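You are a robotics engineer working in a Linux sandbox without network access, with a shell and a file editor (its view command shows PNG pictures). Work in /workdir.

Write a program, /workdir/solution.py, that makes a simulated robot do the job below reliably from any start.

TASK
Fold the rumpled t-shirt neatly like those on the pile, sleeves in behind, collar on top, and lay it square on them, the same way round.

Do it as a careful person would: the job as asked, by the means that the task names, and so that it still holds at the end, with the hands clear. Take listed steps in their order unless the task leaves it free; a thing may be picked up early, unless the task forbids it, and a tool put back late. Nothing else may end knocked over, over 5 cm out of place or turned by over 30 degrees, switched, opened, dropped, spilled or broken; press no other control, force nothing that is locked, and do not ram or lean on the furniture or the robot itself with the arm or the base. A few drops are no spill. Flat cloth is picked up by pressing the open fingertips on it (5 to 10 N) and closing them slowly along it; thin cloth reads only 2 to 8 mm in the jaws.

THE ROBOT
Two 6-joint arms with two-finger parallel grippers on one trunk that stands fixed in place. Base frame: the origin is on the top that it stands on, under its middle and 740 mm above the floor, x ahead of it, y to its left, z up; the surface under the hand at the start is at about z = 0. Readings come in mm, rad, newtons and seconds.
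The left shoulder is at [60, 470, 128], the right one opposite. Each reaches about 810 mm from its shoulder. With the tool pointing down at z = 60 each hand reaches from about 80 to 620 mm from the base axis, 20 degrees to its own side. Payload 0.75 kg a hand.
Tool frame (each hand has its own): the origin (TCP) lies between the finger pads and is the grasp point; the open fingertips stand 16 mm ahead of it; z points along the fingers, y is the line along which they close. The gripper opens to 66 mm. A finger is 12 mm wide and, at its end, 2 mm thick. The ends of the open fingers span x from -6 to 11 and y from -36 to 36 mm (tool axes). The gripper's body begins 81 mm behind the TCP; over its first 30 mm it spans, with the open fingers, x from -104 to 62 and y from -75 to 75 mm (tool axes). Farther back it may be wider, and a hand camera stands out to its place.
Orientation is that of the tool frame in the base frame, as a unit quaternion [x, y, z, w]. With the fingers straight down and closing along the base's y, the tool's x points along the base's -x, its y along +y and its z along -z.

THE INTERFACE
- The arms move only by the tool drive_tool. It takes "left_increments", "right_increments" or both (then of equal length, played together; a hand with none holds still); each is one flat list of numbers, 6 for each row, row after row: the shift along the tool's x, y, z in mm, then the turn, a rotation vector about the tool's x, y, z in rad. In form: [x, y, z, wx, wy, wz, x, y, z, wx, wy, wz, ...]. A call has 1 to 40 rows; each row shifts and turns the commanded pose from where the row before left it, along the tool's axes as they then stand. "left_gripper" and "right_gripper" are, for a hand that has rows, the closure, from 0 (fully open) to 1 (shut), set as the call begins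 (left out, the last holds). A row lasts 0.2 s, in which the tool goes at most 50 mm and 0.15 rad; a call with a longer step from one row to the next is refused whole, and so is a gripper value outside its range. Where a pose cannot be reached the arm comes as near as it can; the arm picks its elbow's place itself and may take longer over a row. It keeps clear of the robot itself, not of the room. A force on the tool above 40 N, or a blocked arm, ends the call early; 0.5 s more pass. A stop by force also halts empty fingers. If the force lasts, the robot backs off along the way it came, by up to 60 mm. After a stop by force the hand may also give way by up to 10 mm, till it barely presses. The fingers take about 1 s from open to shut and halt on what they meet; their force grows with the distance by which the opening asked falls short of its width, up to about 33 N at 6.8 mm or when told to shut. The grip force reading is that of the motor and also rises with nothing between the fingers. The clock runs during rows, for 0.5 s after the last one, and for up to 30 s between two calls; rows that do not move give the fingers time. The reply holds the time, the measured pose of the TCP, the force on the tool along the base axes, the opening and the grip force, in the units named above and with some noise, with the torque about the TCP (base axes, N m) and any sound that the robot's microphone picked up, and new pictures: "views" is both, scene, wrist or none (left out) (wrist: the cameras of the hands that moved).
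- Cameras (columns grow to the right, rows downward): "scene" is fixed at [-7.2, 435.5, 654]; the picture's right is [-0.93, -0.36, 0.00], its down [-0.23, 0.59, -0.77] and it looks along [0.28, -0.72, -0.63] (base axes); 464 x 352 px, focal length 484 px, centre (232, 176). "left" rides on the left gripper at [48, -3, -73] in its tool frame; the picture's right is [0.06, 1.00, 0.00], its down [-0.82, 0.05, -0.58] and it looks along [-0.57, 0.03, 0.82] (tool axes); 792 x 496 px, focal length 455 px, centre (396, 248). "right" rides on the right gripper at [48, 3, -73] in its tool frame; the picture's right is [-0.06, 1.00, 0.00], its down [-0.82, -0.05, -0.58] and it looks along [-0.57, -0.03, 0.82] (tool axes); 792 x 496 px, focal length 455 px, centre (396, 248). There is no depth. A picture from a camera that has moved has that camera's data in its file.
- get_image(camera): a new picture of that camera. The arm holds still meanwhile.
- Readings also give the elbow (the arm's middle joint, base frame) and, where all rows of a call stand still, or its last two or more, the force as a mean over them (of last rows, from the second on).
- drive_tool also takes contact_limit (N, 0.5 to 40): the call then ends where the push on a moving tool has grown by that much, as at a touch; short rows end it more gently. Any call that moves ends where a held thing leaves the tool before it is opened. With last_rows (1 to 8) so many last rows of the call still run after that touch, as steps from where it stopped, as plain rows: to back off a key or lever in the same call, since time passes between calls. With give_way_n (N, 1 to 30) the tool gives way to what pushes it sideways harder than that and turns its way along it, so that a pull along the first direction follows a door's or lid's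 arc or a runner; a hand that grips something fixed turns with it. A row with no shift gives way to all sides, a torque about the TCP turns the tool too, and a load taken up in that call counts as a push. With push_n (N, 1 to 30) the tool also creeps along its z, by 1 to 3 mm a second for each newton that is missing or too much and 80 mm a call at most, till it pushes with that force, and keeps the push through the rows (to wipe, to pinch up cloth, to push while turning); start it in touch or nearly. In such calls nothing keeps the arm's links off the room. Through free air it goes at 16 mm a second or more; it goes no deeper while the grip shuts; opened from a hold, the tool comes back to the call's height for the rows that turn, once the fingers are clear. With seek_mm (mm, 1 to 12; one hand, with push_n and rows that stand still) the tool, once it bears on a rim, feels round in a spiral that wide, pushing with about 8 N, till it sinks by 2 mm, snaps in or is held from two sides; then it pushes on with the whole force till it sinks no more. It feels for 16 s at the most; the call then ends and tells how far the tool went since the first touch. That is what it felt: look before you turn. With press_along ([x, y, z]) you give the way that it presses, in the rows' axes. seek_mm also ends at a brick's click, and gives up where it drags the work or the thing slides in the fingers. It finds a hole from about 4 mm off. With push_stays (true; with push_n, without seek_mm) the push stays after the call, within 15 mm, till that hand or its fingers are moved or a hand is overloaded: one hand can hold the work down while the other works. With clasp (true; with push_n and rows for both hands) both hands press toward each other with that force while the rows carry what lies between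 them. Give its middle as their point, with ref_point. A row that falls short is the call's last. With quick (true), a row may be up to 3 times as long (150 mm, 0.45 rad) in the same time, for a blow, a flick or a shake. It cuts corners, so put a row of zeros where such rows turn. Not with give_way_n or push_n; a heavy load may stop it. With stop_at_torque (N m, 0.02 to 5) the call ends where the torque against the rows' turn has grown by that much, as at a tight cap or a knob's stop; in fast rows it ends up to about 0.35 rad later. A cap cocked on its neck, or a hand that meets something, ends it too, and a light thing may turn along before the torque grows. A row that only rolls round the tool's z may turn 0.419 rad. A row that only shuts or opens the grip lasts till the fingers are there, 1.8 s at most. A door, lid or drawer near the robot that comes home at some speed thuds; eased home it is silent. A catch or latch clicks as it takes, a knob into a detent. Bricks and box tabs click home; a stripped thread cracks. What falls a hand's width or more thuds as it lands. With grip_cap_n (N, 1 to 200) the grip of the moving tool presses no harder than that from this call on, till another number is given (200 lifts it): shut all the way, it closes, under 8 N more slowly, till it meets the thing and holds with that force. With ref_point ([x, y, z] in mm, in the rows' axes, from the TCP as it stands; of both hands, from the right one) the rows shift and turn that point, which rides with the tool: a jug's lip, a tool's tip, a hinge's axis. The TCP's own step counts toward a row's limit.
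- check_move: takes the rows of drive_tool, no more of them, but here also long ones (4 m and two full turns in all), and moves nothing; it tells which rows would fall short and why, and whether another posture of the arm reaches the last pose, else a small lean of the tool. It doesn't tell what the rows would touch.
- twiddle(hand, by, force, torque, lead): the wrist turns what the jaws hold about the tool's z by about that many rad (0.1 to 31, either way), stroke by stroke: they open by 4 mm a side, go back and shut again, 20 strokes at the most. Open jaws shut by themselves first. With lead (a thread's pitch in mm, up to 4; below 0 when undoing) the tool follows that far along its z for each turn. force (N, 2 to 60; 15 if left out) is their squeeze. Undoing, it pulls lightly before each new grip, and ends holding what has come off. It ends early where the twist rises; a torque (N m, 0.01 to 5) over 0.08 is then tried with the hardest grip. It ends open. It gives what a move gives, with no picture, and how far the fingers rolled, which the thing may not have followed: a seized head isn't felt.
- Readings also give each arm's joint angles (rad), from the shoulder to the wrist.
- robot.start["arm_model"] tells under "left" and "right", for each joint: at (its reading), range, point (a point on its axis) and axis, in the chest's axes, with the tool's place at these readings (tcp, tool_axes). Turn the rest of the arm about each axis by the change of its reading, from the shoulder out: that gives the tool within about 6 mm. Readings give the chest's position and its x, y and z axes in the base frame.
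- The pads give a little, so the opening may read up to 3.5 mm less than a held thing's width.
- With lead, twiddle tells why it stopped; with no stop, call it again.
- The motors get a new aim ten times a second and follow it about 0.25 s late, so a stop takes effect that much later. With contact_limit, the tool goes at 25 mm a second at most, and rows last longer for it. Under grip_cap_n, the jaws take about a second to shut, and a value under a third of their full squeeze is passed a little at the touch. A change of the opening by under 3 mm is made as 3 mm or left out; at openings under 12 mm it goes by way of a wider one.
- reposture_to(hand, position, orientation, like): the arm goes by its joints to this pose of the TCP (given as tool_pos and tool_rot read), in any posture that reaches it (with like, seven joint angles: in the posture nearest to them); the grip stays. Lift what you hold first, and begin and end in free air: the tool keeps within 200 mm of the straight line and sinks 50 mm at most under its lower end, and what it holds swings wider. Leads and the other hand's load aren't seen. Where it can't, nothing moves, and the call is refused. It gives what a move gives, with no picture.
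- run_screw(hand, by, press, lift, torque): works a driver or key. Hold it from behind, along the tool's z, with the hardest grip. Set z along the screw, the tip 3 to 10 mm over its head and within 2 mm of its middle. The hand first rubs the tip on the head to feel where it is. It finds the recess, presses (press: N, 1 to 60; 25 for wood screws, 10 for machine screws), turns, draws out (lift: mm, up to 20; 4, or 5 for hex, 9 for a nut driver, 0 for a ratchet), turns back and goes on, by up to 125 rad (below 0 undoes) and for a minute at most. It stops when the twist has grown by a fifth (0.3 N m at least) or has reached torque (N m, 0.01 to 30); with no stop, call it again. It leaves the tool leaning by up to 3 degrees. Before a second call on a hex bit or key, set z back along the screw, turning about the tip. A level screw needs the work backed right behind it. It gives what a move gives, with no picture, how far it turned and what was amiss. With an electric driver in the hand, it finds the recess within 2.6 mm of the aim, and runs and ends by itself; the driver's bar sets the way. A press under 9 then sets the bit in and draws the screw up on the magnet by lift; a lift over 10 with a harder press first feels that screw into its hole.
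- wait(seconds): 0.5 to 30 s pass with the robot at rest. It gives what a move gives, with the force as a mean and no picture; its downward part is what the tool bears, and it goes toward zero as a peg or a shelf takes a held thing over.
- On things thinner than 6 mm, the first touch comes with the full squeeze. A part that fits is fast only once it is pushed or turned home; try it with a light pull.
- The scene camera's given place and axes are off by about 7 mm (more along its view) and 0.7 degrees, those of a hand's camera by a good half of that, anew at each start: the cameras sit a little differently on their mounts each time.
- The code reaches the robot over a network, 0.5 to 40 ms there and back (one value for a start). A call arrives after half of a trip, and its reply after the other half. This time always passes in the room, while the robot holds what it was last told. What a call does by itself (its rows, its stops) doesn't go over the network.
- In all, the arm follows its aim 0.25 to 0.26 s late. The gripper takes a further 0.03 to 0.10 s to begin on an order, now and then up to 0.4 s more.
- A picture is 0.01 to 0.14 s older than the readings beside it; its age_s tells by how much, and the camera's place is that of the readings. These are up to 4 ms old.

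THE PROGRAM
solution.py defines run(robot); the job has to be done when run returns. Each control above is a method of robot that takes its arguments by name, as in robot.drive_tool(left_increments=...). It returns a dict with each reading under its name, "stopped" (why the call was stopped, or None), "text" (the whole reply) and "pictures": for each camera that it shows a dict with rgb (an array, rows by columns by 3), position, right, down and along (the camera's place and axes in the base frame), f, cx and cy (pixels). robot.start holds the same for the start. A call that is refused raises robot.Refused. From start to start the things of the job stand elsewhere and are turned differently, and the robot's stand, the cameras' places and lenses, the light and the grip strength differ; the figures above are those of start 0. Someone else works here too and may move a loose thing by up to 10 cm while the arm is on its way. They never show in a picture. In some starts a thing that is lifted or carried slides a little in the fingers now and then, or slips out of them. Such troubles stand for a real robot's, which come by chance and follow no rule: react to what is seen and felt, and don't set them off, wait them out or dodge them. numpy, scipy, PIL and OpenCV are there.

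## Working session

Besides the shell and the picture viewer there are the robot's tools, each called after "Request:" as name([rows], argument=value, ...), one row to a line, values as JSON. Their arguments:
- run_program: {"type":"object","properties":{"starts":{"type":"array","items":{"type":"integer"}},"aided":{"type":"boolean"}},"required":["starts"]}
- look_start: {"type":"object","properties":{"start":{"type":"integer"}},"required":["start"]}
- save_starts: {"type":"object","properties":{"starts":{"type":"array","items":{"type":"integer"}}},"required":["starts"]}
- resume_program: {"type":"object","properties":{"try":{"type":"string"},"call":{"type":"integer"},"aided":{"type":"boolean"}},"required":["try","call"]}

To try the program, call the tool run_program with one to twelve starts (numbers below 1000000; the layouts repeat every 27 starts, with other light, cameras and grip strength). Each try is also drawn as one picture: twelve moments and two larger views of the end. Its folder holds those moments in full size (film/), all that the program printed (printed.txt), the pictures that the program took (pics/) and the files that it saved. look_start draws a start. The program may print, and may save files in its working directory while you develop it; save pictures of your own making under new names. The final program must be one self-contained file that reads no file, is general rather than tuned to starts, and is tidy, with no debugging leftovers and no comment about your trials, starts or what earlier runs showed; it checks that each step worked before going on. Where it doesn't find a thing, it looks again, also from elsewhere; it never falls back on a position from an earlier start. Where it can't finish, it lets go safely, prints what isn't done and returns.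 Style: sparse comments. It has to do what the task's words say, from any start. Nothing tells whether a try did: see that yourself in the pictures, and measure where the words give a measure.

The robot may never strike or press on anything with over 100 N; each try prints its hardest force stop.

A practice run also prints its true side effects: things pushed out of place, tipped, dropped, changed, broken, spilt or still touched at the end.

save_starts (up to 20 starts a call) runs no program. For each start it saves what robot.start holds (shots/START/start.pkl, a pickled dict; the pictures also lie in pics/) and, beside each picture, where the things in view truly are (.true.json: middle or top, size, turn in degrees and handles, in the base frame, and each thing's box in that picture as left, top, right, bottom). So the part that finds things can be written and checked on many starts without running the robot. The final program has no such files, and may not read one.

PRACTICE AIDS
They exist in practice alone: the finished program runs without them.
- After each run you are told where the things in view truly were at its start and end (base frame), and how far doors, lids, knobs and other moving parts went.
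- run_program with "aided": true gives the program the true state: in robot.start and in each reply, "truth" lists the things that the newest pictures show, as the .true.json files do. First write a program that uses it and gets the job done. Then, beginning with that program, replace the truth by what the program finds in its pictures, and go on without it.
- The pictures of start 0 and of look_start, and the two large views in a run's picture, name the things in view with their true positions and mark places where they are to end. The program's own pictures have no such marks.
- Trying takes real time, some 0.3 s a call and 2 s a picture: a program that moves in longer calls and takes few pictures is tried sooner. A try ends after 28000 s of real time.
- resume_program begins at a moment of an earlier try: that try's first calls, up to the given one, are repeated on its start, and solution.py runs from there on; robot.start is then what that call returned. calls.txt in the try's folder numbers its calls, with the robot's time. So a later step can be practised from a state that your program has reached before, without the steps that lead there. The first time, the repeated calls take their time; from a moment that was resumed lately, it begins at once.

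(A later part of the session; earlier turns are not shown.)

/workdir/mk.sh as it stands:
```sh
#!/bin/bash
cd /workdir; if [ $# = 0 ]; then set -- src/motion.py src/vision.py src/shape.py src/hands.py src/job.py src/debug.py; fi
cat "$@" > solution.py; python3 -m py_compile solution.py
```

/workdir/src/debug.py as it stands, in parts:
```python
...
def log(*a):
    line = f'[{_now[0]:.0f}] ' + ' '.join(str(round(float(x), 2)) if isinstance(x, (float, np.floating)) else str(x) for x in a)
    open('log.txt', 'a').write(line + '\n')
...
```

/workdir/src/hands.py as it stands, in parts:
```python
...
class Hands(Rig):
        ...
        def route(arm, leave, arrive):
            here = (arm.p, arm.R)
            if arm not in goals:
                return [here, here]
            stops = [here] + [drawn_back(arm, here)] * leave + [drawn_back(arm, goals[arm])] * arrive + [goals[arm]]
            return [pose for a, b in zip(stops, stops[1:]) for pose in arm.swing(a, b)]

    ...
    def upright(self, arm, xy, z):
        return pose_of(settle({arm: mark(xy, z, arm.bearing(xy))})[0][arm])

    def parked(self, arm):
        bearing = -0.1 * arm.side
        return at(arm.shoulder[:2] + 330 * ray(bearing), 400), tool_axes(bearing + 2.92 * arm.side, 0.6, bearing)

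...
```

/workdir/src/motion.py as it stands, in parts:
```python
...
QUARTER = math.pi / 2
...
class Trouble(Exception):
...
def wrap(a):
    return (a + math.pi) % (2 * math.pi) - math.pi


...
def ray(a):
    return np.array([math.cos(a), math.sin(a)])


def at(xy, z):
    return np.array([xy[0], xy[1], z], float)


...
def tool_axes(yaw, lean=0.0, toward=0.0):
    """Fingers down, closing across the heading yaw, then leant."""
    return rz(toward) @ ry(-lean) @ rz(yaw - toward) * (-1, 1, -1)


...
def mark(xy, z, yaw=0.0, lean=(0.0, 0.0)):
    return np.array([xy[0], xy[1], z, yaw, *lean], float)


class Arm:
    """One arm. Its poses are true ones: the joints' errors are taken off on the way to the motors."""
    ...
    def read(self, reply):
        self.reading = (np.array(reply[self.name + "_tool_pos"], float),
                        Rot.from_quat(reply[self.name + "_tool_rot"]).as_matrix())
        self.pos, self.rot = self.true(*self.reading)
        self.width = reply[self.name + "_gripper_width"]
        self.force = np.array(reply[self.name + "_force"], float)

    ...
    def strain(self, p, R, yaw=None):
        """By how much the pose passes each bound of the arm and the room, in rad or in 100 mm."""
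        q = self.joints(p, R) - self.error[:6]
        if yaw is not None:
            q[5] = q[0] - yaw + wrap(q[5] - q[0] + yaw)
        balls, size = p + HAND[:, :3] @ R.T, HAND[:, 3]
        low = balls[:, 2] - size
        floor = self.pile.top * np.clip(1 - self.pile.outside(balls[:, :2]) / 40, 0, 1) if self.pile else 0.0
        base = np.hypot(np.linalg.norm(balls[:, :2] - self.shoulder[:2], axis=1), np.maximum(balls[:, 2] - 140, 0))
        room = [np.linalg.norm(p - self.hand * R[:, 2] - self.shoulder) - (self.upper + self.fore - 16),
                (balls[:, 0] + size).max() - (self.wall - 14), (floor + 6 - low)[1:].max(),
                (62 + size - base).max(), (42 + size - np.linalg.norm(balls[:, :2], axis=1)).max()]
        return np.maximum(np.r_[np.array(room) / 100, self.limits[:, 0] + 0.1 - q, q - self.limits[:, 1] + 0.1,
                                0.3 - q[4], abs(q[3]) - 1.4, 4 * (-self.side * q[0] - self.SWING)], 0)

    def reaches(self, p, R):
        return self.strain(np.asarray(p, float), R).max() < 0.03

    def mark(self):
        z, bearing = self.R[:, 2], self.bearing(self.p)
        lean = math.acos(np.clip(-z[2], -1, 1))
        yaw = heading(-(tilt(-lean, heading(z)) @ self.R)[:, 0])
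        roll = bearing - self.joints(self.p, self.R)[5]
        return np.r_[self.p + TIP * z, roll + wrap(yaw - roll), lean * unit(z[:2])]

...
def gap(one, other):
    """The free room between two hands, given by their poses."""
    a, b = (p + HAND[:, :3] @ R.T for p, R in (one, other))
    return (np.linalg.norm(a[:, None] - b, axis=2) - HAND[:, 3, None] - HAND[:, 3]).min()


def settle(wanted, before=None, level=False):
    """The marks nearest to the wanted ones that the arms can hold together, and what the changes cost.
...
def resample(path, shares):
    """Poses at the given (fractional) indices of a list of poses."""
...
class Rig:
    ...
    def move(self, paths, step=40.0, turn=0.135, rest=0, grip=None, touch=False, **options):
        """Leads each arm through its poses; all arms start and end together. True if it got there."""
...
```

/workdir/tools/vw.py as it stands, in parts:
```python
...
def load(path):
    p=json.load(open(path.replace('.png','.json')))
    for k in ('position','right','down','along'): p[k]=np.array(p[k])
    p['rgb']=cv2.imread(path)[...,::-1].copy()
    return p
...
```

```bash
cd /workdir && cat src/hands.py src/job.py src/debug.py
```

```text
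def between(steps, spacing):
    """The steps, each a mark for every hand, with more put in so that no hand goes farther than the spacing."""
    out = steps[:1]
    for a, b in zip(steps, steps[1:]):
        n = 1 + int(max(np.linalg.norm((b[arm] - a[arm]) * (1, 1, 1, 120, 120, 120)) for arm in a) / spacing)
        out += [{arm: a[arm] + (b[arm] - a[arm]) * k / n for arm in a} for k in range(1, n + 1)]
    return out


class Hands(Rig):
    """Looking, pinching, carrying and letting go."""

    def __init__(self, robot):
        super().__init__(robot)
        self.arms = (self.left, self.right)
        self.wall, self.pile, self.views = None, None, []
        self.holding = set()

    def other(self, arm):
        return self.right if arm is self.left else self.left

    def travel(self, goals, **options):
        """Takes empty hands to poses in free air, by way of places farther apart if they would meet."""
        def drawn_back(arm, pose):
            away = max(0.0, min(120.0, np.linalg.norm(pose[0][:2] - arm.shoulder[:2]) - 330))
            return pose[0] + at(-away * ray(arm.bearing(pose[0])), 20), pose[1]

        def route(arm, leave, arrive):
            here = (arm.p, arm.R)
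            if arm not in goals:
                return [here, here]
            stops = [here] + [drawn_back(arm, here)] * leave + [drawn_back(arm, goals[arm])] * arrive + [goals[arm]]
            return [pose for a, b in zip(stops, stops[1:]) for pose in arm.swing(a, b)]

        for leave, arrive in ((0, 0), (0, 1), (1, 0), (1, 1)):
            paths = {arm: route(arm, leave, arrive) for arm in self.arms}
            even = [resample(way, np.linspace(0, len(way) - 1, 25)) for way in paths.values()]
            gaps = [gap(*poses) for poses in zip(*even)]
            if min(gaps) > min(30, gaps[0] - 3, gaps[-1] - 3) and gaps[-1] > 0:
                return self.move({arm: paths[arm] for arm in goals}, step=80, turn=0.25, quick=True, **options)
        raise Trouble("the hands are in each other's way")

    def overhead(self, arm, xy, height=520.0, back=40.0):
        """A pose from which the hand's camera, rolled to the top, looks down on xy."""
        bearing = -arm.side * min(-arm.side * arm.bearing(xy), arm.SWING - 0.04)
        reach = np.linalg.norm(xy - arm.shoulder[:2])
        for back in np.arange(back, 500.0, 20.0):
            lean = 0.6 + math.atan2(back - 40, height + 90)
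            pose = (at(arm.shoulder[:2] + (reach - back) * ray(bearing), height),
                    tool_axes(bearing + 2.92 * arm.side, lean, bearing))
            if arm.reaches(*pose):
                return pose
        raise Trouble(f"the {arm.name} hand cannot look at {np.round(xy)}")

    def upright(self, arm, xy, z):
        return pose_of(settle({arm: mark(xy, z, arm.bearing(xy))})[0][arm])

    def parked(self, arm):
        bearing = -0.1 * arm.side
        return at(arm.shoulder[:2] + 330 * ray(bearing), 400), tool_axes(bearing + 2.92 * arm.side, 0.6, bearing)

    def shoot(self, goals):
        self.travel(goals, rest=2, grip=0.0, views="wrist")
        self.views = [View(self.last["pictures"][arm.name], arm) for arm in goals]
        return self.views

    def survey(self):
        """Looks over the table with both hands and sets the cameras right by the marks on it."""
        views = [View(self.robot.start["pictures"]["scene"])]
        self.travel({arm: self.parked(arm) for arm in self.arms})
        for left, right in (((400, 330, 500), (250, -30, 520)), ((330, 170, 520), (300, -230, 520)),
                            ((250, -20, 520), (420, -380, 480))):
            views += self.shoot({arm: self.overhead(arm, np.array(spot[:2]), spot[2])
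                                 for arm, spot in zip(self.arms, (left, right))})
        self.travel({arm: self.overhead(arm, np.array([380, 300 * arm.side]), 400) for arm in self.arms})
        for left, right in (((300, 260, 265), (330, -60, 185)), ((330, 80, 185), (300, -260, 265))):
            views += self.shoot({arm: self.upright(arm, spot[:2], spot[2]) for arm, spot in zip(self.arms, (left, right))})
        for arm in self.arms:
            arm.fingers = find_fingers([view for view in views if view.arm is arm])
        for view in views:
            view.sort()
        calibrate(views, self.arms)
        self.wall = self.left.wall = self.right.wall = find_wall(views)
        self.note_pile(find_pile(views, self.wall))
        self.views = views

    def note_pile(self, pile):
        self.pile = self.left.pile = self.right.pile = pile

    def look(self, xy, z=4.0):
        """The shirt's footprint, from pictures of the place taken from both sides."""
        aims = {self.left: (40, 60), self.right: (-65, -40)}
        self.shoot({arm: self.overhead(arm, np.asarray(xy) + aim, 500, 140) for arm, aim in aims.items()})
        return self.shirt(z)

    def shirt(self, z=4.0):
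        """Where the last pictures show the shirt on the table."""
        cloth, table = np.zeros(SHAPE, bool), np.zeros(SHAPE, bool)
        corners = self.pile.corners(10)
        for view in self.views:
            shadow = view.ground(view.pixels([at(c, self.pile.top) for c in corners]), z)
            hidden = filled(cv2.convexHull(np.vstack([shadow, corners]).astype(np.float32))[:, 0])
            cloth |= view.plan(view.cloth | view.print, z) & ~hidden
            table |= view.plan(view.table, z)
        mask = ndimage.binary_fill_holes(grown(grown(cloth & ~table & (GRID[..., 0] < self.wall - 8), 2), -2))
        parts = blobs(grown(grown(mask, -2), 2), 2000)
        return parts[0] if parts else None

    def shows_print(self, mask):
        seen = np.any([view.plan(view.print, 4.0) for view in self.views], axis=0)
        return (seen & grown(mask, -3)).sum() * CELL ** 2 > 1200

    def plan(self, ways):
        """Steps that the arms can follow. A way starts with its pinch, whose yaw is the heading of the ridge it raises."""
        steps = between([dict(zip(ways, marks)) for marks in zip(*ways.values())], 110)

        def turned(step, rolls):
            return {arm: step[arm] + (0, 0, 0, roll, 0, 0) for arm, roll in zip(ways, rolls)}

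        def rolls_of(arm):
            ridge, bearing = ways[arm][0][3], arm.bearing(ways[arm][0])
            return [0.0] if arm in self.holding else [bearing - ridge + wrap(ridge + k - bearing) for k in (0, math.pi)]

        options, trouble = [], None
        for rolls in itertools.product(*map(rolls_of, ways)):
            try:
                first = settle(turned(steps[0], rolls), level=True)
                options.append((first[2] + settle(turned(steps[-1], rolls))[2], rolls, first))
            except Trouble as error:
                trouble = error
        for _, rolls, first in sorted(options, key=lambda option: option[0]):
            try:
                path = [first]
                for step in steps[1:]:
                    path.append(settle(turned(step, rolls), path[-1][1]))
                return [step[0] for step in path]
            except Trouble as error:
                trouble = error
        raise trouble

    def pinch(self, marks, opening=36.0, force=6.0):
        """Presses the open fingertips on the cloth and closes them along it. True if every hand holds some."""
        above = settle({arm: m + (0, 0, 70, 0, 0, 0) for arm, m in marks.items()})[0]
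        arms = [arm for arm in marks if arm not in self.holding]
        self.travel({arm: pose_of(above[arm]) for arm in arms}, grip=1 - opening / 66)
        self.move({arm: [(p - 12 * R[:, 2], R)] for arm in arms for p, R in [pose_of(marks[arm])]}, step=35)
        self.hold(arms, 5, push_n=force)
        self.hold(arms, 2, push_n=force, grip=1.0)
        self.holding |= set(arms)
        return self.holds()

    def holds(self):
        return all(arm.width > 0.6 for arm in self.holding)

    def carry(self, steps, step=45.0, **options):
        """Follows the steps from where the hands are. True if they got there and still hold the cloth."""
        fine = between([{arm: arm.mark() for arm in steps[0]}] + list(steps), 35)[1:]
        paths = {arm: [pose_of(marks[arm]) for marks in fine] for arm in steps[0]}
        return self.move(paths, step=step, turn=0.14, **options) and self.holds()

    def release(self, opening=28.0):
        arms, self.holding = list(self.holding), set()
        self.hold(arms, 1, grip=1 - opening / 66)
        steps = [settle({arm: arm.mark() + np.r_[up * UP - back * arm.R[:, 2], 0, 0, 0] for arm in arms})[0]
                 for up, back in ((12, 20), (70, 45))]
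        self.carry(steps)

    def set_down(self):
        """Lowers whatever the hands still hold on to the table and lets go."""
        loaded = [arm for arm in self.holding if arm.width > 0.6 and arm.p[2] > 90]
        if len(loaded) == 1:
            arm = loaded[0]
            self.holding = {arm}
            self.travel({self.other(arm): self.parked(self.other(arm))}, grip=0.0)
        if loaded:
            marks = {arm: arm.mark() for arm in loaded}
            middle = np.mean([m[:2] for m in marks.values()], axis=0)
            goal = np.array([350.0, 280.0 if loaded == [self.left] else 120.0])
            ways = {arm: [m, mark(m[:2] + (goal - middle) / 2, m[2], m[3]), mark(m[:2] + goal - middle, 40, m[3])]
                    for arm, m in marks.items()}
            self.carry(self.plan(ways)[1:])
        self.release()

    def handle(self, ways, opening=36.0, step=45.0, loose=28.0):
        """Pinches, carries and lets go. True if the cloth was held all the way."""
        steps = self.plan(ways)
        if self.pinch(steps[0], opening) and self.carry(steps[1:], step):
            self.release(loose)
            return True
        self.set_down()
        return False


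class Job(Hands):
    MIDDLE = np.array([340.0, 190.0])

    def find(self, xy=MIDDLE, z=4.0):
        mask = self.look(xy, z)
        if mask is None:
            raise Trouble("the shirt is not to be seen")
        return mask

    def clear_of_pile(self, near, far):
        """The least y at which the table is free between two values of x."""
        edge = along_edges(self.pile.corners(15), 20)
        return max([-200.0, *edge[(edge[:, 0] > near) & (edge[:, 0] < far), 1]])

    def draw_out(self, mask, tip=None):
        """Lifts the shirt by a tip and trails it out; its far tip is then a corner, and both are laid down taut."""
        left, right = self.arms
        middle = GRID[mask].mean(0)
        if tip is None:
            xy, ridge = tip_toward(mask, lambda e: np.linalg.norm(e - middle, axis=1) + 0.2 * (e - middle) @ ray(-0.7), 20)
        else:
            xy, ridge = tip_toward(mask, lambda e: -np.linalg.norm(e - tip, axis=1), 20)
        dump('tip', self.views, mask, [xy], [self.pile.corners()])
        turn = wrap(QUARTER - ridge)
        steps = self.plan({left: [mark(place, z, ridge + share * turn) for place, z, share in (
            (xy, 0, 0), (xy, 190, 0), ((350, 100), 560, 0.3), ((330, 20), 520, 0.5), ((360, 270), 240, 1), ((380, 480), 35, 1))]})
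        self.travel({right: self.overhead(right, np.array([350, -330]), 480)})
        if not (self.pinch(steps[0]) and self.carry(steps[1:])):
            return self.set_down()
        for inset in (18, 26):
            self.shoot({right: self.overhead(right, np.array([310, 180]))})
            mask, held = self.shirt(), left.mark()
            xy, ridge = tip_toward(mask, lambda e: np.linalg.norm(e - held[:2], axis=1), inset)
            span, turn = np.linalg.norm(xy - held[:2]) + 7 + inset, wrap(-QUARTER - ridge)
            dump('laid', self.views, mask, [xy, held]); log('span', span)
            ways = {left: [held], right: [mark(xy, 0, ridge)]}
            for x, y, z, slew in ((320, 200, 185, -0.2), (270, 150, 385, -0.25), (240, 160, 295, -0.3), (360, 190, 155, -0.15), (470, 210, 12, 0)):
                half = ray(QUARTER + slew) * span / 2
                ways[left].append(mark((x, y) + half, z, held[3] + slew))
                ways[right].append(mark((x, y) - half, z, ridge + turn + slew))
            steps = self.plan(ways)
            if self.pinch(steps[0]):
                return self.release() if self.carry(steps[1:]) else self.set_down()
            self.holding = {right}
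            self.release()
            self.holding = {left}
        self.set_down()

    def hang_by_side(self, side, front_up):
        """Lifts the shirt by a cuff and the hem's corner below it, and lays it out flat on its front."""
        hem, cuff, seam, out = side
        grips = cuff - 14 * out - 13 * seam, hem - 13 * out + 15 * seam
        dump('side', self.views, None, grips)
        turn = wrap(QUARTER - heading(seam))
        way = np.sign(out @ normal(seam)) * (-1 if front_up else 1)
        span = np.linalg.norm(grips[0] - grips[1]) + 6
        centre = min(self.MIDDLE[0], self.wall - 255)
        y = max(15.0, self.clear_of_pile(centre - 160, centre + 160) + 30)
        rise = VARY('rise', (25, 10))
        ways = {self.left: [mark(grips[0], 0, heading(seam)), mark(grips[0], 130, heading(seam))],
                self.right: [mark(grips[1], 0, heading(seam)), mark(grips[1], 120, heading(seam))]}
        for (x_cuff, z_cuff), (x_hem, z_hem) in (((-40, 465), (-80, 465 - rise)), ((-240, 440), (-185, 440 - rise)), ((-125, 320), (-180, 300)),
                                                 ((165, 45), (112, 28)), ((208, 8), (143, 6))):
            x_cuff = min(centre + way * x_cuff, self.wall - 35)
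            x_hem = centre + way * x_hem
            apart = math.sqrt(span ** 2 - (x_cuff - x_hem) ** 2 - (z_cuff - z_hem) ** 2)
            ways[self.left].append(mark((x_cuff, y + apart), z_cuff, heading(seam) + turn))
            ways[self.right].append(mark((x_hem, y), z_hem, heading(seam) + turn))
        log('side hold', span, turn, way)
        return self.handle(ways)

    def spread(self, mask):
        """Gets the shirt to lie flat on its front, its collar to the left."""
        for _ in range(10):
            shirt, front_up = Shirt(mask), self.shows_print(mask)
            log('shirt', *np.round([shirt.cover, shirt.misfit, shirt.length, shirt.width(HEM), shirt.width(ARMPIT), heading(shirt.axis)], 2), front_up)
            dump('look', self.views, mask, [], [shirt.corners] if shirt.cover > 0.7 else [])
            if (shirt.cover > 0.8 and shirt.misfit < 6 and shirt.length > 400 and shirt.width(HEM) > 235 and not front_up
                    and shirt.axis[1] > 0.95):
                return shirt
            sides = find_sides(mask) if shirt.cover > 0.45 else []
            for side in sorted(sides, key=lambda side: side[3][0]):
                try:
                    self.hang_by_side(side, front_up)
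                    break
                except Trouble as error:
                    log('no side hold', error)
            else:
                self.draw_out(mask, sides[0][1] if sides else None)
            mask = self.find()
        raise Trouble("the shirt does not lie flat")

    def fold_side(self, shirt, mask, way):
        """Folds one side, sleeve and all, on to the back."""
        axis, out = shirt.axis, way * normal(shirt.axis)
        k = 1 if (shirt.corners[CUFF] - shirt.hem) @ out > 0 else -1
        cuff, hem = (tip_toward(mask, lambda e: e @ lean - np.maximum(np.linalg.norm(e - shirt.corners[k * corner], axis=1) - 30, 0), 0)[0]
                     for corner, lean in ((CUFF, out + 0.2 * axis), (HEM, out - axis)))
        middle = (shirt.corners[[SHOULDER, -SHOULDER, COLLAR, -COLLAR]]).mean(0)
        line = self.pile.width / 2 - 1
        ways = {}
        for arm, xy in ((self.left, cuff - 18 * out - 26 * axis), (self.right, hem - 11 * out + 24 * axis)):
            radius = max((xy - middle) @ out - line, 20)
            ways[arm] = [mark(xy - out * radius * (1 - math.cos(angle)),
                              (angle > 0) * 4 + (10 + 6 * (arm is self.left)) * angle / math.pi + 0.75 * radius * math.sin(angle),
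                              heading(axis), 0.6 * angle / math.pi * out) for angle in np.linspace(0, math.pi, 5)]
        dump('fold', self.views, mask, [w[0] for w in ways.values()])
        return self.handle(ways, step=30)

    def strip(self, mask, axis):
        """The rectangle of a shirt whose sides are folded in."""
        points = GRID[mask]
        for _ in range(2):
            along, across = points @ axis, points @ normal(axis)
            rows = [(a, across[np.abs(along - a) < 6]) for a in np.linspace(along.min() + 30, along.max() - 45, 12)]
            slope = np.polyfit([a for a, _ in rows], [(row.min() + row.max()) / 2 for _, row in rows], 1)[0]
            axis = unit(axis + slope * normal(axis))
        along, across = points @ axis, points @ normal(axis)
        middle, width = np.median([((row.min() + row.max()) / 2, np.ptp(row)) for a, _ in rows for row in [across[np.abs(along - np.median(along) - a + np.mean([r[0] for r in rows])) < 6]] if len(row)], axis=0)
        start = np.median([along[np.abs(across - middle - c) < 5].min() for c in np.linspace(-0.3, 0.3, 7) * width])
        end = np.percentile(along, 99.8)
        return Slab(axis * (start + end) / 2 + normal(axis) * middle, heading(axis), end - start, width + CELL)

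    def end_grips(self, mask, slab, across_end):
        """Where the two hands pinch the end of the slab that is away from the collar."""
        local = slab.local(GRID[mask])
        grips = {}
        for arm, way in ((self.left, -1), (self.right, 1)):
            side = np.percentile(way * local[np.abs(local[:, 0] + slab.length / 2 - 28) < 10, 1], 99)
            side = min(side, slab.width / 2 + 8) - (22 if across_end else 10)
            end = np.percentile(local[np.abs(way * local[:, 1] - side + 8) < 8, 0], 1)
            grips[arm] = slab.place(end + (11 if across_end else 24), way * side)
        return grips

    def fold_half(self, mask, strip):
        """Draws the strip back by its hem and lays that end on the shoulders."""
        axis = ray(strip.yaw)
        across_end = VARY('hem', (0, 1))
        grips = self.end_grips(mask, strip, across_end)
        flap = strip.length - (self.pile.length - 4)
        spine = max(self.clear_of_pile(strip.centre[0] - 110, strip.centre[0] + 110) + 12, -20)
        drag = (strip.place(flap - strip.length / 2)[1] - spine) / axis[1]
        ways = {}
        for arm, xy in grips.items():
            inset = strip.local(xy)[0] + strip.length / 2
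            free = flap - inset - 8
            fold = xy + axis * (flap - inset - drag)
            ridge = strip.yaw + QUARTER * across_end
            ways[arm] = [mark(xy, 0, ridge), mark(xy, 60, ridge), mark(xy - axis * (drag - 60), 150, ridge),
                         mark(fold + 15 * axis, free - 12, ridge), mark(fold + 0.6 * free * axis, 0.55 * free, ridge, -0.3 * axis),
                         mark(fold + free * axis, 24, ridge, -0.6 * axis)]
        dump('half', self.views, mask, list(grips.values()), [strip.corners()], z=8.0); log('half', strip.length, strip.width, strip.yaw, spine, drag)
        return self.handle(ways, step=35)

    def stack(self, mask, packet):
        """Lifts the packet by its fold, turns it about and lays it on the pile, front up."""
        axis, pile = ray(packet.yaw), self.pile
        across_end = VARY('spine', (1, 1, 0))
        grips = self.end_grips(mask, packet, across_end)
        turn = (pile.yaw + math.pi - packet.yaw) % (2 * math.pi)
        dump('stack', self.views, mask, list(grips.values()), [packet.corners()], z=14.0); log('packet', packet.length, packet.width, packet.yaw, turn)
        middle = np.mean(list(grips.values()), axis=0)
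        inset = packet.local(middle)[0] + packet.length / 2
        hang = packet.length - inset
        for first in np.arange(pile.length / 2 + 20, -20, -20):
            ways = {}
            for arm, xy in grips.items():
                ridge, aside = packet.yaw + QUARTER * across_end, -packet.local(xy)[1]
                offset = lambda share: rz(share * turn)[:2, :2] @ (xy - middle)
                high = pile.top + hang + 25
                via = (middle + 40 * axis + pile.place(first)) / 2
                ways[arm] = [mark(xy, 0, ridge), mark(xy + 20 * axis, 0.45 * hang, ridge), mark(xy + 45 * axis, hang + 20, ridge),
                             mark(middle + 20 * axis + offset(0.33), high, ridge + 0.33 * turn), mark(via + offset(0.67), high, ridge + 0.67 * turn),
                             mark(pile.place(first, aside), high - 10, ridge + turn),
                             mark(pile.place(min(first - 20, pile.length / 2 - 20), aside), high - 50, ridge + turn),
                             mark(pile.place(-0.3 * pile.length, aside), pile.top + 45, ridge + turn),
                             mark(pile.place(inset - packet.length / 2, aside), pile.top + 16, ridge + turn)]
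            try:
                steps = self.plan(ways)
                break
            except Trouble as error:
                log('first', first, error)
        else:
            raise Trouble("the pile is out of reach")
        log('steps', *[np.round(np.r_[s[self.left], s[self.right]], 1).tolist() for s in (steps[0], steps[-4], steps[-1])])
        ok = self.pinch(steps[0], 46) and self.carry(steps[1:3], 35, views='scene') and self.carry(steps[3:-4], 35, views='scene') and self.carry(steps[-4:], 30, views='scene')
        self.release(40) if ok else self.set_down()
        return ok

    def run(self):
        self.survey()
        shirt = self.spread(self.shirt())
        mask = shirt.mask
        for way in (-1, 1):
            for _ in range(2):
                done = self.fold_side(shirt, mask, way)
                mask = self.find(z=6.0)
                if done:
                    break
        for _ in range(2):
            done = self.fold_half(mask, self.strip(mask, shirt.axis))
            mask = self.find((340, 110), 12.0)
            if done:
                break
        for _ in range(2):
            if self.stack(mask, self.strip(mask, shirt.axis)):
                break
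            mask = self.find((340, 110), 12.0)
        self.shoot({self.right: self.overhead(self.right, self.pile.centre + [40, 40], 480), self.left: self.overhead(self.left, self.pile.centre + [40, 40], 450, 300)})
        dump('done', self.views[:1], None, [], [self.pile.corners()], z=58.0)


import time as _time, traceback as _tb
_log = []; _now = [0.0]; _V = [0]; _chosen = {}
def log(*a):
    line = f'[{_now[0]:.0f}] ' + ' '.join(str(round(float(x), 2)) if isinstance(x, (float, np.floating)) else str(x) for x in a)
    open('log.txt', 'a').write(line + '\n')
def VARY(name, options):
    if name not in _chosen:
        k = _V[0]
        for n in _chosen.values(): k //= n[1]
        _chosen[name] = (options[k % len(options)], len(options)); log('VARY', name, _chosen[name][0])
    return _chosen[name][0]
class TimeUp(BaseException): pass
class Logged:
    CAP = 250
    def __init__(self, robot):
        self.r = robot; self.start = robot.start; self.Refused = robot.Refused; self.n = 0; self.truth = robot.start.get('truth')
    def __getattr__(self, name):
        f = getattr(self.r, name)
        def g(**kw):
            if _now[0] > self.CAP: raise TimeUp()
            r = f(**kw); self.n += 1; _now[0] = r.get('t', _now[0])
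            extra = {k[:12]: v for k, v in r.items() if 'reach' in k or 'sound' in k or 'heard' in k}
            if name == 'drive_tool':
                s = ''
                for h in ('left', 'right'):
                    if h + '_increments' in kw:
                        n = len(kw[h + '_increments']) // 6
                        s += f" {h[0].upper()}{np.round(r[h + '_tool_pos']).astype(int).tolist()} w{r[h + '_gripper_width']} Fz{r[h + '_force'][2]}"
                log(f"{'!!' if r['stopped'] or extra else '  '}#{self.n} n{n}{s}", r['stopped'] or '', extra or '')
            for t in r.get('truth') or []:
                if 'own_corners' in t: log('    truth', [[int(v) for v in c] for c in t['own_corners']], 'neck', t['neck'], 'open', t['lies_open'], 'top', t['top_z'], {k: v for k, v in t.items() if k not in ('name', 'centre', 'top_z', 'own_corners', 'lies_open', 'neck', 'box')} or '')
            return r
        return g
_later = []
def dump(*a, **kw):
    _later.append((a, kw))
def _dump(k0, name, views, mask=None, pts=(), polys=(), z=4.0):
    acc = np.zeros(SHAPE + (3,), np.float32); w = np.zeros(SHAPE, np.float32)
    for v in views:
        ok = np.ones(v.rgb.shape[:2], bool) if not v.arm or v.arm.fingers is None else ~v.arm.fingers
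        k = v.plan(ok, z) * (0.02 + 0.98 * v.plan(v.cloth | v.table | v.print, z)) * (1 if v.arm else 0.05)
        k = k / (1 + (np.linalg.norm(GRID - v.place[:2], axis=2) / 150) ** 4)
        acc += v.plan(v.rgb, z) * k[..., None]; w += k
    im = np.ascontiguousarray((acc / (w[..., None] + 1e-9))[..., ::-1].astype(np.uint8))
    c = lambda p: tuple(int(round(x)) for x in ((np.asarray(p)[:2] - ORIGIN) / CELL)[::-1])
    if mask is not None: im[grown(mask, 1) & ~mask] = (0, 255, 0)
    for poly in polys: cv2.polylines(im, [np.array([c(p) for p in poly])], True, (255, 255, 255), 1)
    for p in pts: cv2.circle(im, c(p), 2, (255, 0, 0), -1)
    for x in range(0, 700, 100):
        for y in range(-500, 700, 100): cv2.circle(im, c((x, y)), 1, (255, 255, 255) if x and y else (0, 255, 255), -1)
    cv2.imwrite(f'd{k0:02d}_{name}.png', im[::-1, ::-1])
    if mask is not None: cv2.imwrite(f'm{k0:02d}_{name}.png', mask.astype(np.uint8) * 255)
def flush():
    for k, (a, kw) in enumerate(_later): _dump(k, *a, **kw)
def layout(robot):
    key = {0: [336, 113, 230, 314, -164, 268], 1: [272, 318, 353, 395, -470, 204], 2: [323, 266, 279, 352, -46, 228], 3: [375, 335, 231, 289, -20, 229], 4: [329, 259, 230, 288, -38, 274], 5: [342, 96, 229, 265, -119, 285], 6: [287, 427, 261, 396, -469, 204], 7: [327, 385, 293, 396, -470, 204], 8: [362, 331, 232, 290, -16, 228], 9: [333, 122, 229, 310, -171, 230], 10: [305, 327, 298, 289, -21, 229], 11: [343, 87, 229, 315, -161, 230], 12: [382, 284, 231, 350, -54, 228], 13: [300, 292, 323, 351, -46, 228], 14: [262, 327, 349, 396, -469, 205], 15: [360, 381, 302, 396, -470, 204], 16: [272, 228, 309, 290, -16, 228], 17: [396, 383, 282, 288, -26, 229], 18: [291, 301, 339, 290, -9, 228], 19: [292, 443, 312, 396, -470, 204], 20: [345, 83, 229, 313, -166, 230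], 21: [290, 302, 334, 350, -58, 228], 22: [296, 340, 308, 396, -470, 205], 23: [299, 293, 314, 287, -46, 273], 24: [337, 315, 282, 290, -5, 228], 25: [321, 373, 337, 396, -470, 205], 26: [340, 100, 229, 323, -145, 230]}
    p = np.r_[robot.start['left_tool_pos'], robot.start['right_tool_pos']]
    return min(key, key=lambda k: np.linalg.norm(p - key[k]))
def run(robot):
    _V[0] = layout(robot); log('layout', _V[0])
    try: Job(Logged(robot)).run()
    except BaseException as e: log('ENDED', _tb.format_exc()); print('ended', type(e).__name__, e)
    finally: flush()
```

View /workdir/start0/pics/000_scene.png

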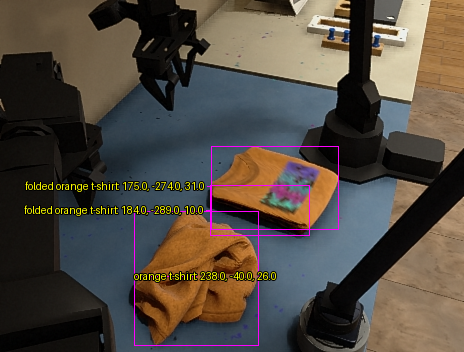

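```bash
cd /workdir && cat tools/dry.py tools/sheet2.py tools/lg.sh; ls runs/014_start6 runs/014_start6/film; cat start0/pics/000_scene.json | head -50; ls shots | head -40; nproc
```

```text
"""dry.py [layouts]: kinematic run on canned masks for the piles of the given layouts"""
import sys,os,json,glob,time; sys.path.insert(0,'/workdir/tools'); os.chdir('/tmp')
import numpy as np, cv2
from fake import Fake
ns={}; exec(open('/workdir/solution.py').read(),ns)
Slab=ns['Slab']; poly=lambda p: ns['filled'](np.array(p,float)); M=lambda n: cv2.imread(f'/workdir/runs/011_start7/{n}.png',0)>0
flat=[(340+x,y) for x,y in ns['PATTERN']]
cut=lambda lo,hi,y0=-99,dy=0:[(np.clip(x,lo,hi),max(y,y0)+dy) for x,y in flat]
J=ns['Job']; ns['dump']=lambda *a,**k:None; ns['Logged'].CAP=1e3
verbose='-v' in sys.argv
ns['log']=lambda *a: print(*[round(float(x),2) if isinstance(x,float) else x for x in a]) if verbose or a[0] in('ENDED','no side hold') else last.append(a)
for V in [int(v) for v in sys.argv[1:] if v!='-v'] or range(27):
    last=[]
    t=json.load(open(sorted(glob.glob(f'/workdir/shots/{V}/pics/*scene.true.json'))[0])); t=t['things']
    p=max([x for x in t if 'folded' in x['name']],key=lambda x:x['centre'][2]); yaw=np.radians([v for k,v in p.items() if 'turn' in k or 'yaw' in k][0]+90)
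    masks=[M('m00_heap'),M('m01_laid'),M('m02_diag'),poly(flat),poly(cut(245,999)),poly(cut(245,435)),poly(cut(245,435,200,-205))]
    def survey(s): s.wall=s.left.wall=s.right.wall=600; s.note_pile(Slab(p['centre'][:2],yaw,229,189,42))
    J.survey=survey; J.shirt=lambda s,z=4: masks.pop(0); J.shows_print=lambda s,m: False
    ns['_chosen'].clear(); f=Fake(ns,V); t0=time.time(); ns['run'](f)
    print(V,np.round(p['centre'][:2]),round(yaw,2),'bad',f.bad,'t',round(f.t),'gap',round(f.mingap),'cpu',round(time.time()-t0,1),'first',[round(a[1]) for a in last if a[0]=='first'][-1:])
"""sheet2.py RUN pattern[,pattern] starts|all [x0 x1 y0 y1 scale ncols]: cropped plan dumps"""
import sys,re; sys.path.insert(0,'/workdir/tools')
from vw import *
runs=sorted(glob.glob(f'/workdir/runs/{sys.argv[1]}_*'),key=lambda r:int(r.split('start')[-1]))
if sys.argv[3]!='all': runs=[r for r in runs if r.split('start')[-1] in sys.argv[3].split(',')]
x0,x1,y0,y1,sc,n=[float(v) for v in sys.argv[4:10]] if len(sys.argv)>4 else (70,640,-80,490,1.1,6)
ims=[]
for r in runs:
  for pat in sys.argv[2].split(','):
    sl=slice(None)
    if '@' in pat: pat,s=pat.split('@'); sl=slice(*[int(x) if x else None for x in s.split(':')])
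    for f in sorted(glob.glob(f'{r}/d*{pat}*.png'))[sl]:
        im=cv2.imread(f); k=im.shape[0]/345
        im=im[int((648-x1)/2*k):int((648-x0)/2*k),int((658-y1)/2*k):int((658-y0)/2*k)]
        ims.append(lab(cv2.resize(im,None,fx=sc/k,fy=sc/k,interpolation=cv2.INTER_CUBIC if sc>k else cv2.INTER_AREA),r.split('start')[-1]+' '+os.path.basename(f)[1:-4]))
cv2.imwrite('/workdir/view/a.png',tile(ims,int(n))); print(len(ims))
#!/bin/bash
# lg.sh RUN starts... : the log without plain moves
r=$1; shift
for s in "$@"; do echo "== $s"; grep -v -e '\]   #' -e 'truth' -e '^  ' -e '^$' -e '\] steps' -e '\] first' -e '\] layout' -e 'Traceback' /workdir/runs/${r}_start$s/log.txt | sed -e 's/; the commanded pose is now the measured one//' -e 's/(the readings are from after the stop)//' | cut -c1-${W:-190}; done
runs/014_start6:
calls.txt
d00_look.png
d01_tip.png
d02_laid.png
d03_look.png
d04_side.png
d05_look.png
d06_side.png
d07_look.png
d08_fold.png
d09_fold.png
d10_half.png
d11_stack.png
d12_done.png
film
film.png
log.txt
m00_look.png
m01_tip.png
m02_laid.png
m03_look.png
m05_look.png
m07_look.png
m08_fold.png
m09_fold.png
m10_half.png
m11_stack.png
pics
printed.txt
solution.py

runs/014_start6/film:
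00_0s.png
01_13s.png
02_37s.png
03_51s.png
04_75s.png
05_89s.png
06_111s.png
07_126s.png
08_148s.png
09_167s.png
10_193s.png
11_203s.png
{"position": [-7.2, 435.5, 654.0], "right": [-0.933, -0.3599, 0.0], "down": [-0.2282, 0.5916, -0.7733], "along": [0.2783, -0.7214, -0.6341], "f": 483.6, "cx": 232.0, "cy": 176.0, "age_s": 0.051}0
1
10
11
12
13
14
15
16
17
18
19
2
20
21
22
23
24
25
26
27
28
29
3
4
5
54
55
6
7
8
9
2
```

```bash
cd /workdir && python3 tools/sheet2.py 014 look,fold,half,stack,done 6,10 70 640 -380 490 0.75 5 && W=170 tools/lg.sh 014 6 && grep truth runs/014_start6/log.txt | tail -3 | cut -c1-400; cat tools/fake.py; cat runs/014_start6/printed.txt | tail -20
```

```text
17
== 6
[15] shirt 0.25 80.8 419.46 306.77 252.54 0.38 False
[39] span 429.2
[63] shirt 0.57 56.18 424.4 308.8 316.44 2.55 False
[63] VARY rise 25
[63] side hold 277.63 -0.94 -1.0
[89] shirt 0.85 2.41 375.78 279.44 330.56 1.52 False
[89] side hold 293.48 -0.09 -1.0
[111] shirt 0.9 2.19 402.81 274.2 323.88 1.48 False
[154] VARY hem 1
[154] half 404.44 180.16 1.44 0.25 175.45
[179] VARY spine 1
[179] packet 248.33 193.79 1.67 2.0
[197]     truth [[136, -135, 43], [283, -244, 45], [293, -125, 57], [207, -124, 43]] neck [354.0, -132.0, 30.0] open 0.33 top 87.0 {'corners': [[307.0, -49.0, 41.0], [73.0, -140.0, 50.0], [184.0, -291.0, 59.0], [379.0, -208.0, 24.0]]}
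[198]     truth [[141, -131, 43], [283, -244, 45], [294, -125, 57], [207, -124, 43]] neck [354.0, -132.0, 29.0] open 0.34 top 86.0 {'corners': [[309.0, -49.0, 41.0], [71.0, -149.0, 32.0], [182.0, -297.0, 62.0], [379.0, -209.0, 24.0]]}
[203]     truth [[141, -131, 43], [283, -244, 45], [294, -125, 57], [207, -124, 43]] neck [354.0, -132.0, 29.0] open 0.34 top 86.0 {'corners': [[309.0, -49.0, 41.0], [71.0, -149.0, 32.0], [182.0, -297.0, 62.0], [379.0, -209.0, 24.0]]}
"""Kinematic stand-in for the robot: checks row limits and joint ranges; pictures are canned."""
import pickle,sys,numpy as np
from scipy.spatial.transform import Rotation as Rot
class Fake:
    class Refused(Exception): pass
    def __init__(s,ns,start=7):
        s.start=pickle.load(open(f'/workdir/shots/{start}/start.pkl','rb')); s.ns=ns
        s.arms={h:ns['Arm'](h,s.start) for h in('left','right')}; s.t=0; s.w={'left':66,'right':66}; s.bad=0; s.mingap=999
    def drive_tool(s,**kw):
        k=3 if kw.get('quick') else 1; r=dict(s.start); r['pictures']={}
        rows={h:np.array(kw.get(h+'_increments',[])).reshape(-1,6) for h in s.arms}; n=max(len(x) for x in rows.values()); assert 0<n<=40
        for i in range(n):
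            for h,a in s.arms.items():
                if not len(rows[h]): continue
                row=rows[h][i]; assert np.linalg.norm(row[:3])<=50*k and np.linalg.norm(row[3:])<=.15*k,(h,row)
                q0=a.joints(a.p,a.R); a.p=a.p+a.R@row[:3]; a.R=a.R@Rot.from_rotvec(row[3:]).as_matrix(); q=a.joints(a.p,a.R); st=a.strain(a.p,a.R)
                if st.max()>.09 or np.abs(q-q0).max()>.65 or a.p[2]<5:
                    s.bad+=1; print('BAD',round(s.t),h,a.p.round(),q.round(2),(q-q0).round(2),np.argmax(st),st.max().round(2))
            g=s.ns['gap'](*[(a.p,a.R) for a in s.arms.values()]); s.mingap=min(s.mingap,g)
            if g<3: s.bad+=1; print('GAP',round(s.t),round(g))
        for h,a in s.arms.items():
            if h+'_gripper' in kw: s.w[h]=max(5,66*(1-kw[h+'_gripper']))
            r[h+'_tool_pos']=a.p.tolist(); r[h+'_tool_rot']=Rot.from_matrix(a.R).as_quat().tolist(); r[h+'_gripper_width']=s.w[h]
            r['pictures'][h]=dict(s.start['pictures'][h])
        s.t+=n*.2+.5; r['t']=round(s.t,1); r['stopped']=None
        return r
```

View /workdir/view/a.png

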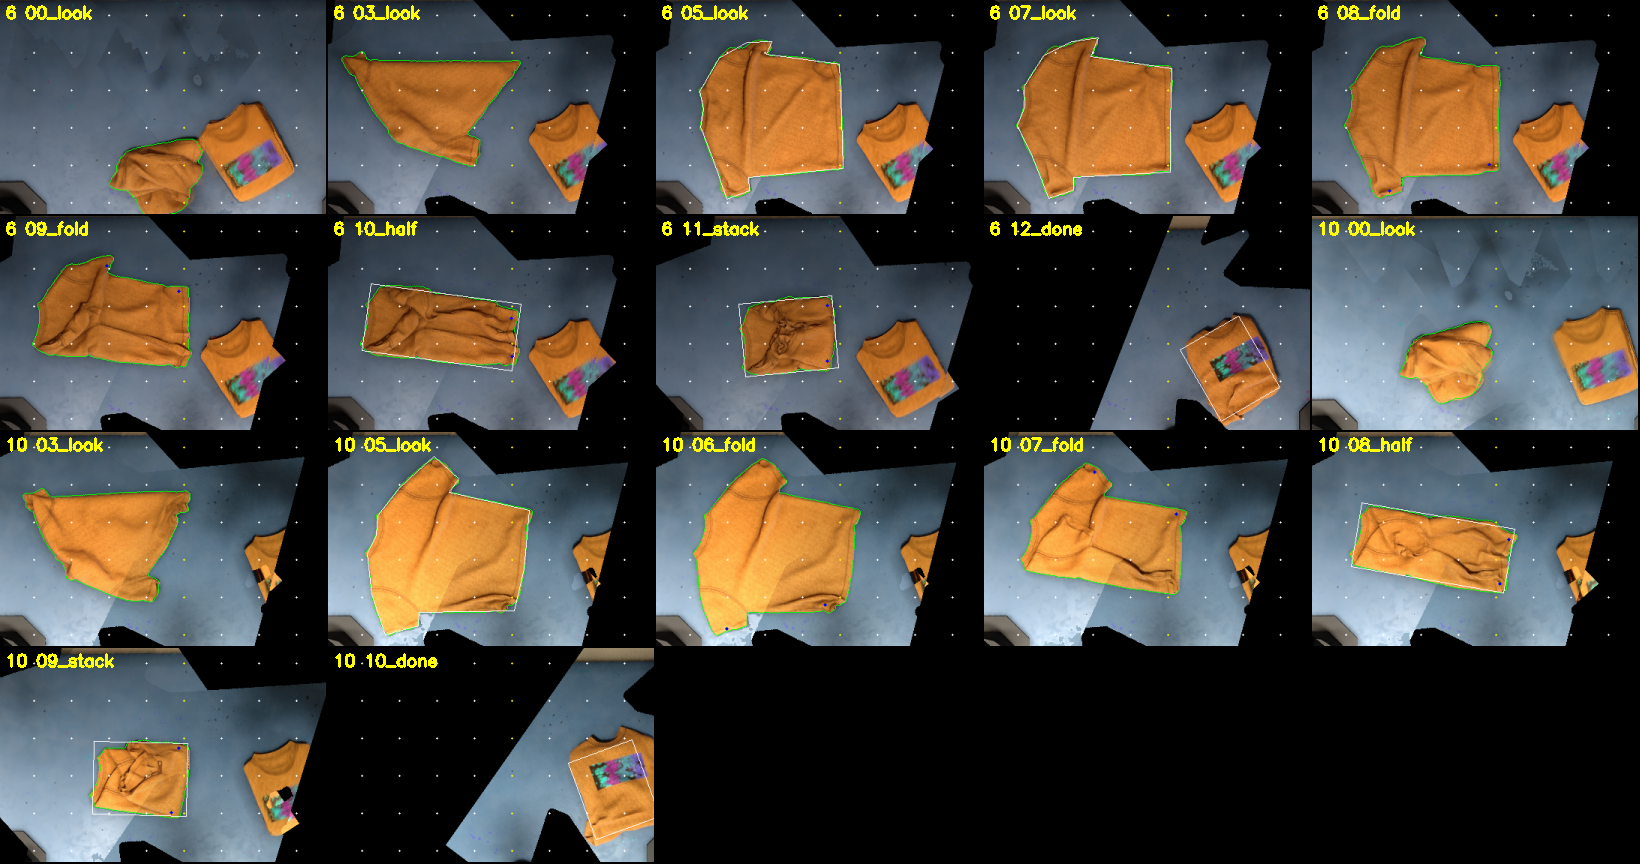

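```bash
cd /workdir && cp -r src src_014 && python3 - <<'E'
import re
p='src/motion.py'; s=open(p).read()
old=s[s.index("        base = np.hypot("):s.index("        return np.maximum(np.r_[np.array(room)")]
new='''        off = np.linalg.norm(balls[:, :2] - self.shoulder[:2], axis=1)
        column = np.hypot(off, np.maximum(balls[:, 2] - 140, 0)) - size
        foot = np.hypot(np.maximum(off - 70, 0), np.maximum(balls[:, 2] - 49, 0)) - 0.7 * size
        room = [np.linalg.norm(p - self.hand * R[:, 2] - self.shoulder) - (self.upper + self.fore - 16),
                (balls[:, 0] + size).max() - (self.wall - 14), (floor + 6 - low)[1:].max(),
                62 - column.min(), 66 - foot.min(), (42 + size - np.linalg.norm(balls[:, :2], axis=1)).max()]
'''
s=s.replace(old,new); open(p,'w').write(s)
p='src/hands.py'; s=open(p).read()
old=s[s.index("        for leave, arrive in ((0, 0)"):s.index("    def upright(")]
new='''        best = -10.0, None
        for leave, arrive in ((0, 0), (0, 1), (1, 0), (1, 1)):
            paths = {arm: route(arm, leave, arrive) for arm in self.arms}
            even = [resample(way, np.linspace(0, len(way) - 1, 25)) for way in paths.values()]
            gaps = [gap(*poses) for poses in zip(*even)]
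            best = max(best, (min(gaps), paths), key=lambda option: option[0])
            if min(gaps) > min(30, gaps[0] - 3, gaps[-1] - 3):
                break
        if best[1] is None:
            raise Trouble("the hands are in each other's way")
        log('gap', best[0], leave, arrive) if best[0] < 12 else None
        return self.move({arm: best[1][arm] for arm in goals}, step=80, turn=0.25, quick=True, **options)

    def overhead(self, arm, xy, height=520.0, back=40.0):
        """A pose from which the hand's camera, rolled to the top, looks down on xy."""
        bearing = -arm.side * min(-arm.side * arm.bearing(xy), arm.SWING - 0.04)
        reach = np.linalg.norm(xy - arm.shoulder[:2])
        for back, roll in itertools.product(np.arange(back, 500.0, 20.0), (2.92, 2.8)):
            lean = 0.6 + math.atan2(back - 40, height + 90)
            pose = (at(arm.shoulder[:2] + (reach - back) * ray(bearing), height),
                    tool_axes(bearing + roll * arm.side, lean, bearing))
            if arm.reaches(*pose):
                return pose
        return self.parked(arm)

'''
s=s.replace(old,new); open(p,'w').write(s)
E
./mk.sh; cat > tools/scan_strip.py <<'E'
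import sys,pickle,numpy as np,math
sys.path.insert(0,'/workdir/tools')
ns={}; exec(open('/workdir/solution.py').read(),ns); globals().update(ns)
st=pickle.load(open('/workdir/shots/7/start.pkl','rb')); L,R=Arm('left',st),Arm('right',st); L.wall=R.wall=590
print(L.upper,L.fore,L.hand,L.limits.round(2).tolist())
def lean(m): return round(math.hypot(m[4],m[5]),2)
def best(w,level):
    out=[]
    for a in (0,math.pi):
        for b in (0,math.pi):
            try:
                ww={L:w[L].copy(),R:w[R].copy()}
                for arm,k in((L,a),(R,b)): be=arm.bearing(ww[arm]); ww[arm][3]=be+wrap(ww[arm][3]+k-be)
                m,x,c=settle(ww,level=level); out.append((round(c,2),lean(m[L]),lean(m[R])))
            except Trouble: pass
    return min(out) if out else None
for h in (15,30,45,60):
  for cx in (330,360):
    for clear in (-10,-80):
        a=math.radians(h); ax=ray(a); lf=ray(a+QUARTER); cy=clear+212*math.sin(a)+95*math.cos(a); c=np.array([cx,cy])
        r=[best({L:mark(c+170*ax+s*85*lf,z,a),R:mark(c-198*ax+s*85*lf,z,a)},False) for s,z in((1,190),(1,12),(-1,12),(1,335))]
        m=best({L:mark(c-12*ax+80*lf,0,a+QUARTER),R:mark(c-12*ax-80*lf,0,a+QUARTER)},True)
        print(h,cx,round(cy),r,'mid',m)
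E
python3 tools/scan_strip.py
```

```text
305.86431632343124 299.9710986078492 199.80553045398918 [[-3.05, 3.05], [-1.82, 1.22], [0.03, 3.11], [-3.05, 3.05], [-1.83, 2.2], [-3.05, 3.05]]
15 330 137 [(np.float64(0.33), 0.0, 0.72), (np.float64(0.23), 0.0, 0.61), (np.float64(0.01), 0.05, 0.14), (np.float64(0.63), 0.21, 0.98)] mid (np.float64(0.0), 0.0, 0.07)
15 330 67 [(np.float64(0.15), 0.0, 0.49), (np.float64(0.14), 0.0, 0.46), (np.float64(0.04), 0.25, 0.05), (np.float64(0.39), 0.35, 0.71)] mid (np.float64(0.0), 0.0, 0.0)
15 360 137 [(np.float64(0.26), 0.0, 0.64), (np.float64(0.15), 0.0, 0.49), (np.float64(0.07), 0.34, 0.0), (np.float64(0.62), 0.31, 0.94)] mid (np.float64(0.02), 0.0, 0.16)
15 360 67 [(np.float64(0.09), 0.01, 0.38), (np.float64(0.06), 0.0, 0.32), (np.float64(0.09), 0.37, 0.0), (np.float64(0.4), 0.44, 0.67)] mid (np.float64(0.0), 0.0, 0.0)
30 330 178 [(np.float64(0.28), 0.0, 0.67), (np.float64(0.2), 0.0, 0.57), (np.float64(0.0), 0.03, 0.0), (np.float64(0.54), 0.0, 0.93)] mid (np.float64(0.16), 0.0, 0.44)
30 330 108 [(np.float64(0.13), 0.0, 0.46), (np.float64(0.13), 0.0, 0.45), (np.float64(0.0), 0.03, 0.0), (np.float64(0.28), 0.07, 0.66)] mid (np.float64(0.01), 0.04, 0.02)
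30 360 178 [(np.float64(0.21), 0.0, 0.58), (np.float64(0.12), 0.0, 0.44), (np.float64(0.06), 0.31, 0.0), (np.float64(0.49), 0.07, 0.88)] mid (np.float64(0.26), 0.0, 0.54)
30 360 108 [(np.float64(0.07), 0.0, 0.34), (np.float64(0.06), 0.0, 0.3), (np.float64(0.06), 0.31, 0.0), (np.float64(0.26), 0.18, 0.62)] mid (np.float64(0.02), 0.01, 0.14)
45 330 207 [(np.float64(0.18), 0.0, 0.53), (np.float64(0.12), 0.0, 0.44), (np.float64(0.0), 0.0, 0.0), (np.float64(0.4), 0.0, 0.8)] mid (np.float64(0.75), 0.0, 0.72)
45 330 137 [(np.float64(0.08), 0.0, 0.35), (np.float64(0.08), 0.0, 0.35), (np.float64(0.0), 0.0, 0.0), (np.float64(0.19), 0.0, 0.55)] mid (np.float64(0.19), 0.01, 0.37)
45 360 207 [(np.float64(0.13), 0.0, 0.45), (np.float64(0.06), 0.0, 0.31), (np.float64(0.04), 0.23, 0.0), (np.float64(0.37), 0.0, 0.77)] mid (np.float64(1.0), 0.0, 0.83)
45 360 137 [(np.float64(0.03), 0.0, 0.21), (np.float64(0.03), 0.0, 0.21), (np.float64(0.04), 0.23, 0.0), (np.float64(0.17), 0.0, 0.52)] mid (np.float64(0.35), 0.0, 0.5)
60 330 221 [(np.float64(0.07), 0.0, 0.33), (np.float64(0.04), 0.0, 0.26), (np.float64(0.0), 0.0, 0.0), (np.float64(0.26), 0.0, 0.64)] mid (np.float64(1.91), 0.0, 0.88)
60 330 151 [(np.float64(0.02), 0.0, 0.18), (np.float64(0.02), 0.0, 0.18), (np.float64(0.0), 0.0, 0.0), (np.float64(0.1), 0.0, 0.39)] mid (np.float64(0.85), 0.0, 0.6)
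60 360 221 [(np.float64(0.05), 0.0, 0.27), (np.float64(0.01), 0.0, 0.13), (np.float64(0.01), 0.13, 0.0), (np.float64(0.25), 0.0, 0.63)] mid (np.float64(2.47), 0.0, 0.89)
60 360 151 [(np.float64(0.0), 0.0, 0.04), (np.float64(0.0), 0.0, 0.04), (np.float64(0.01), 0.13, 0.0), (np.float64(0.09), 0.0, 0.39)] mid (np.float64(1.15), 0.0, 0.53)
```

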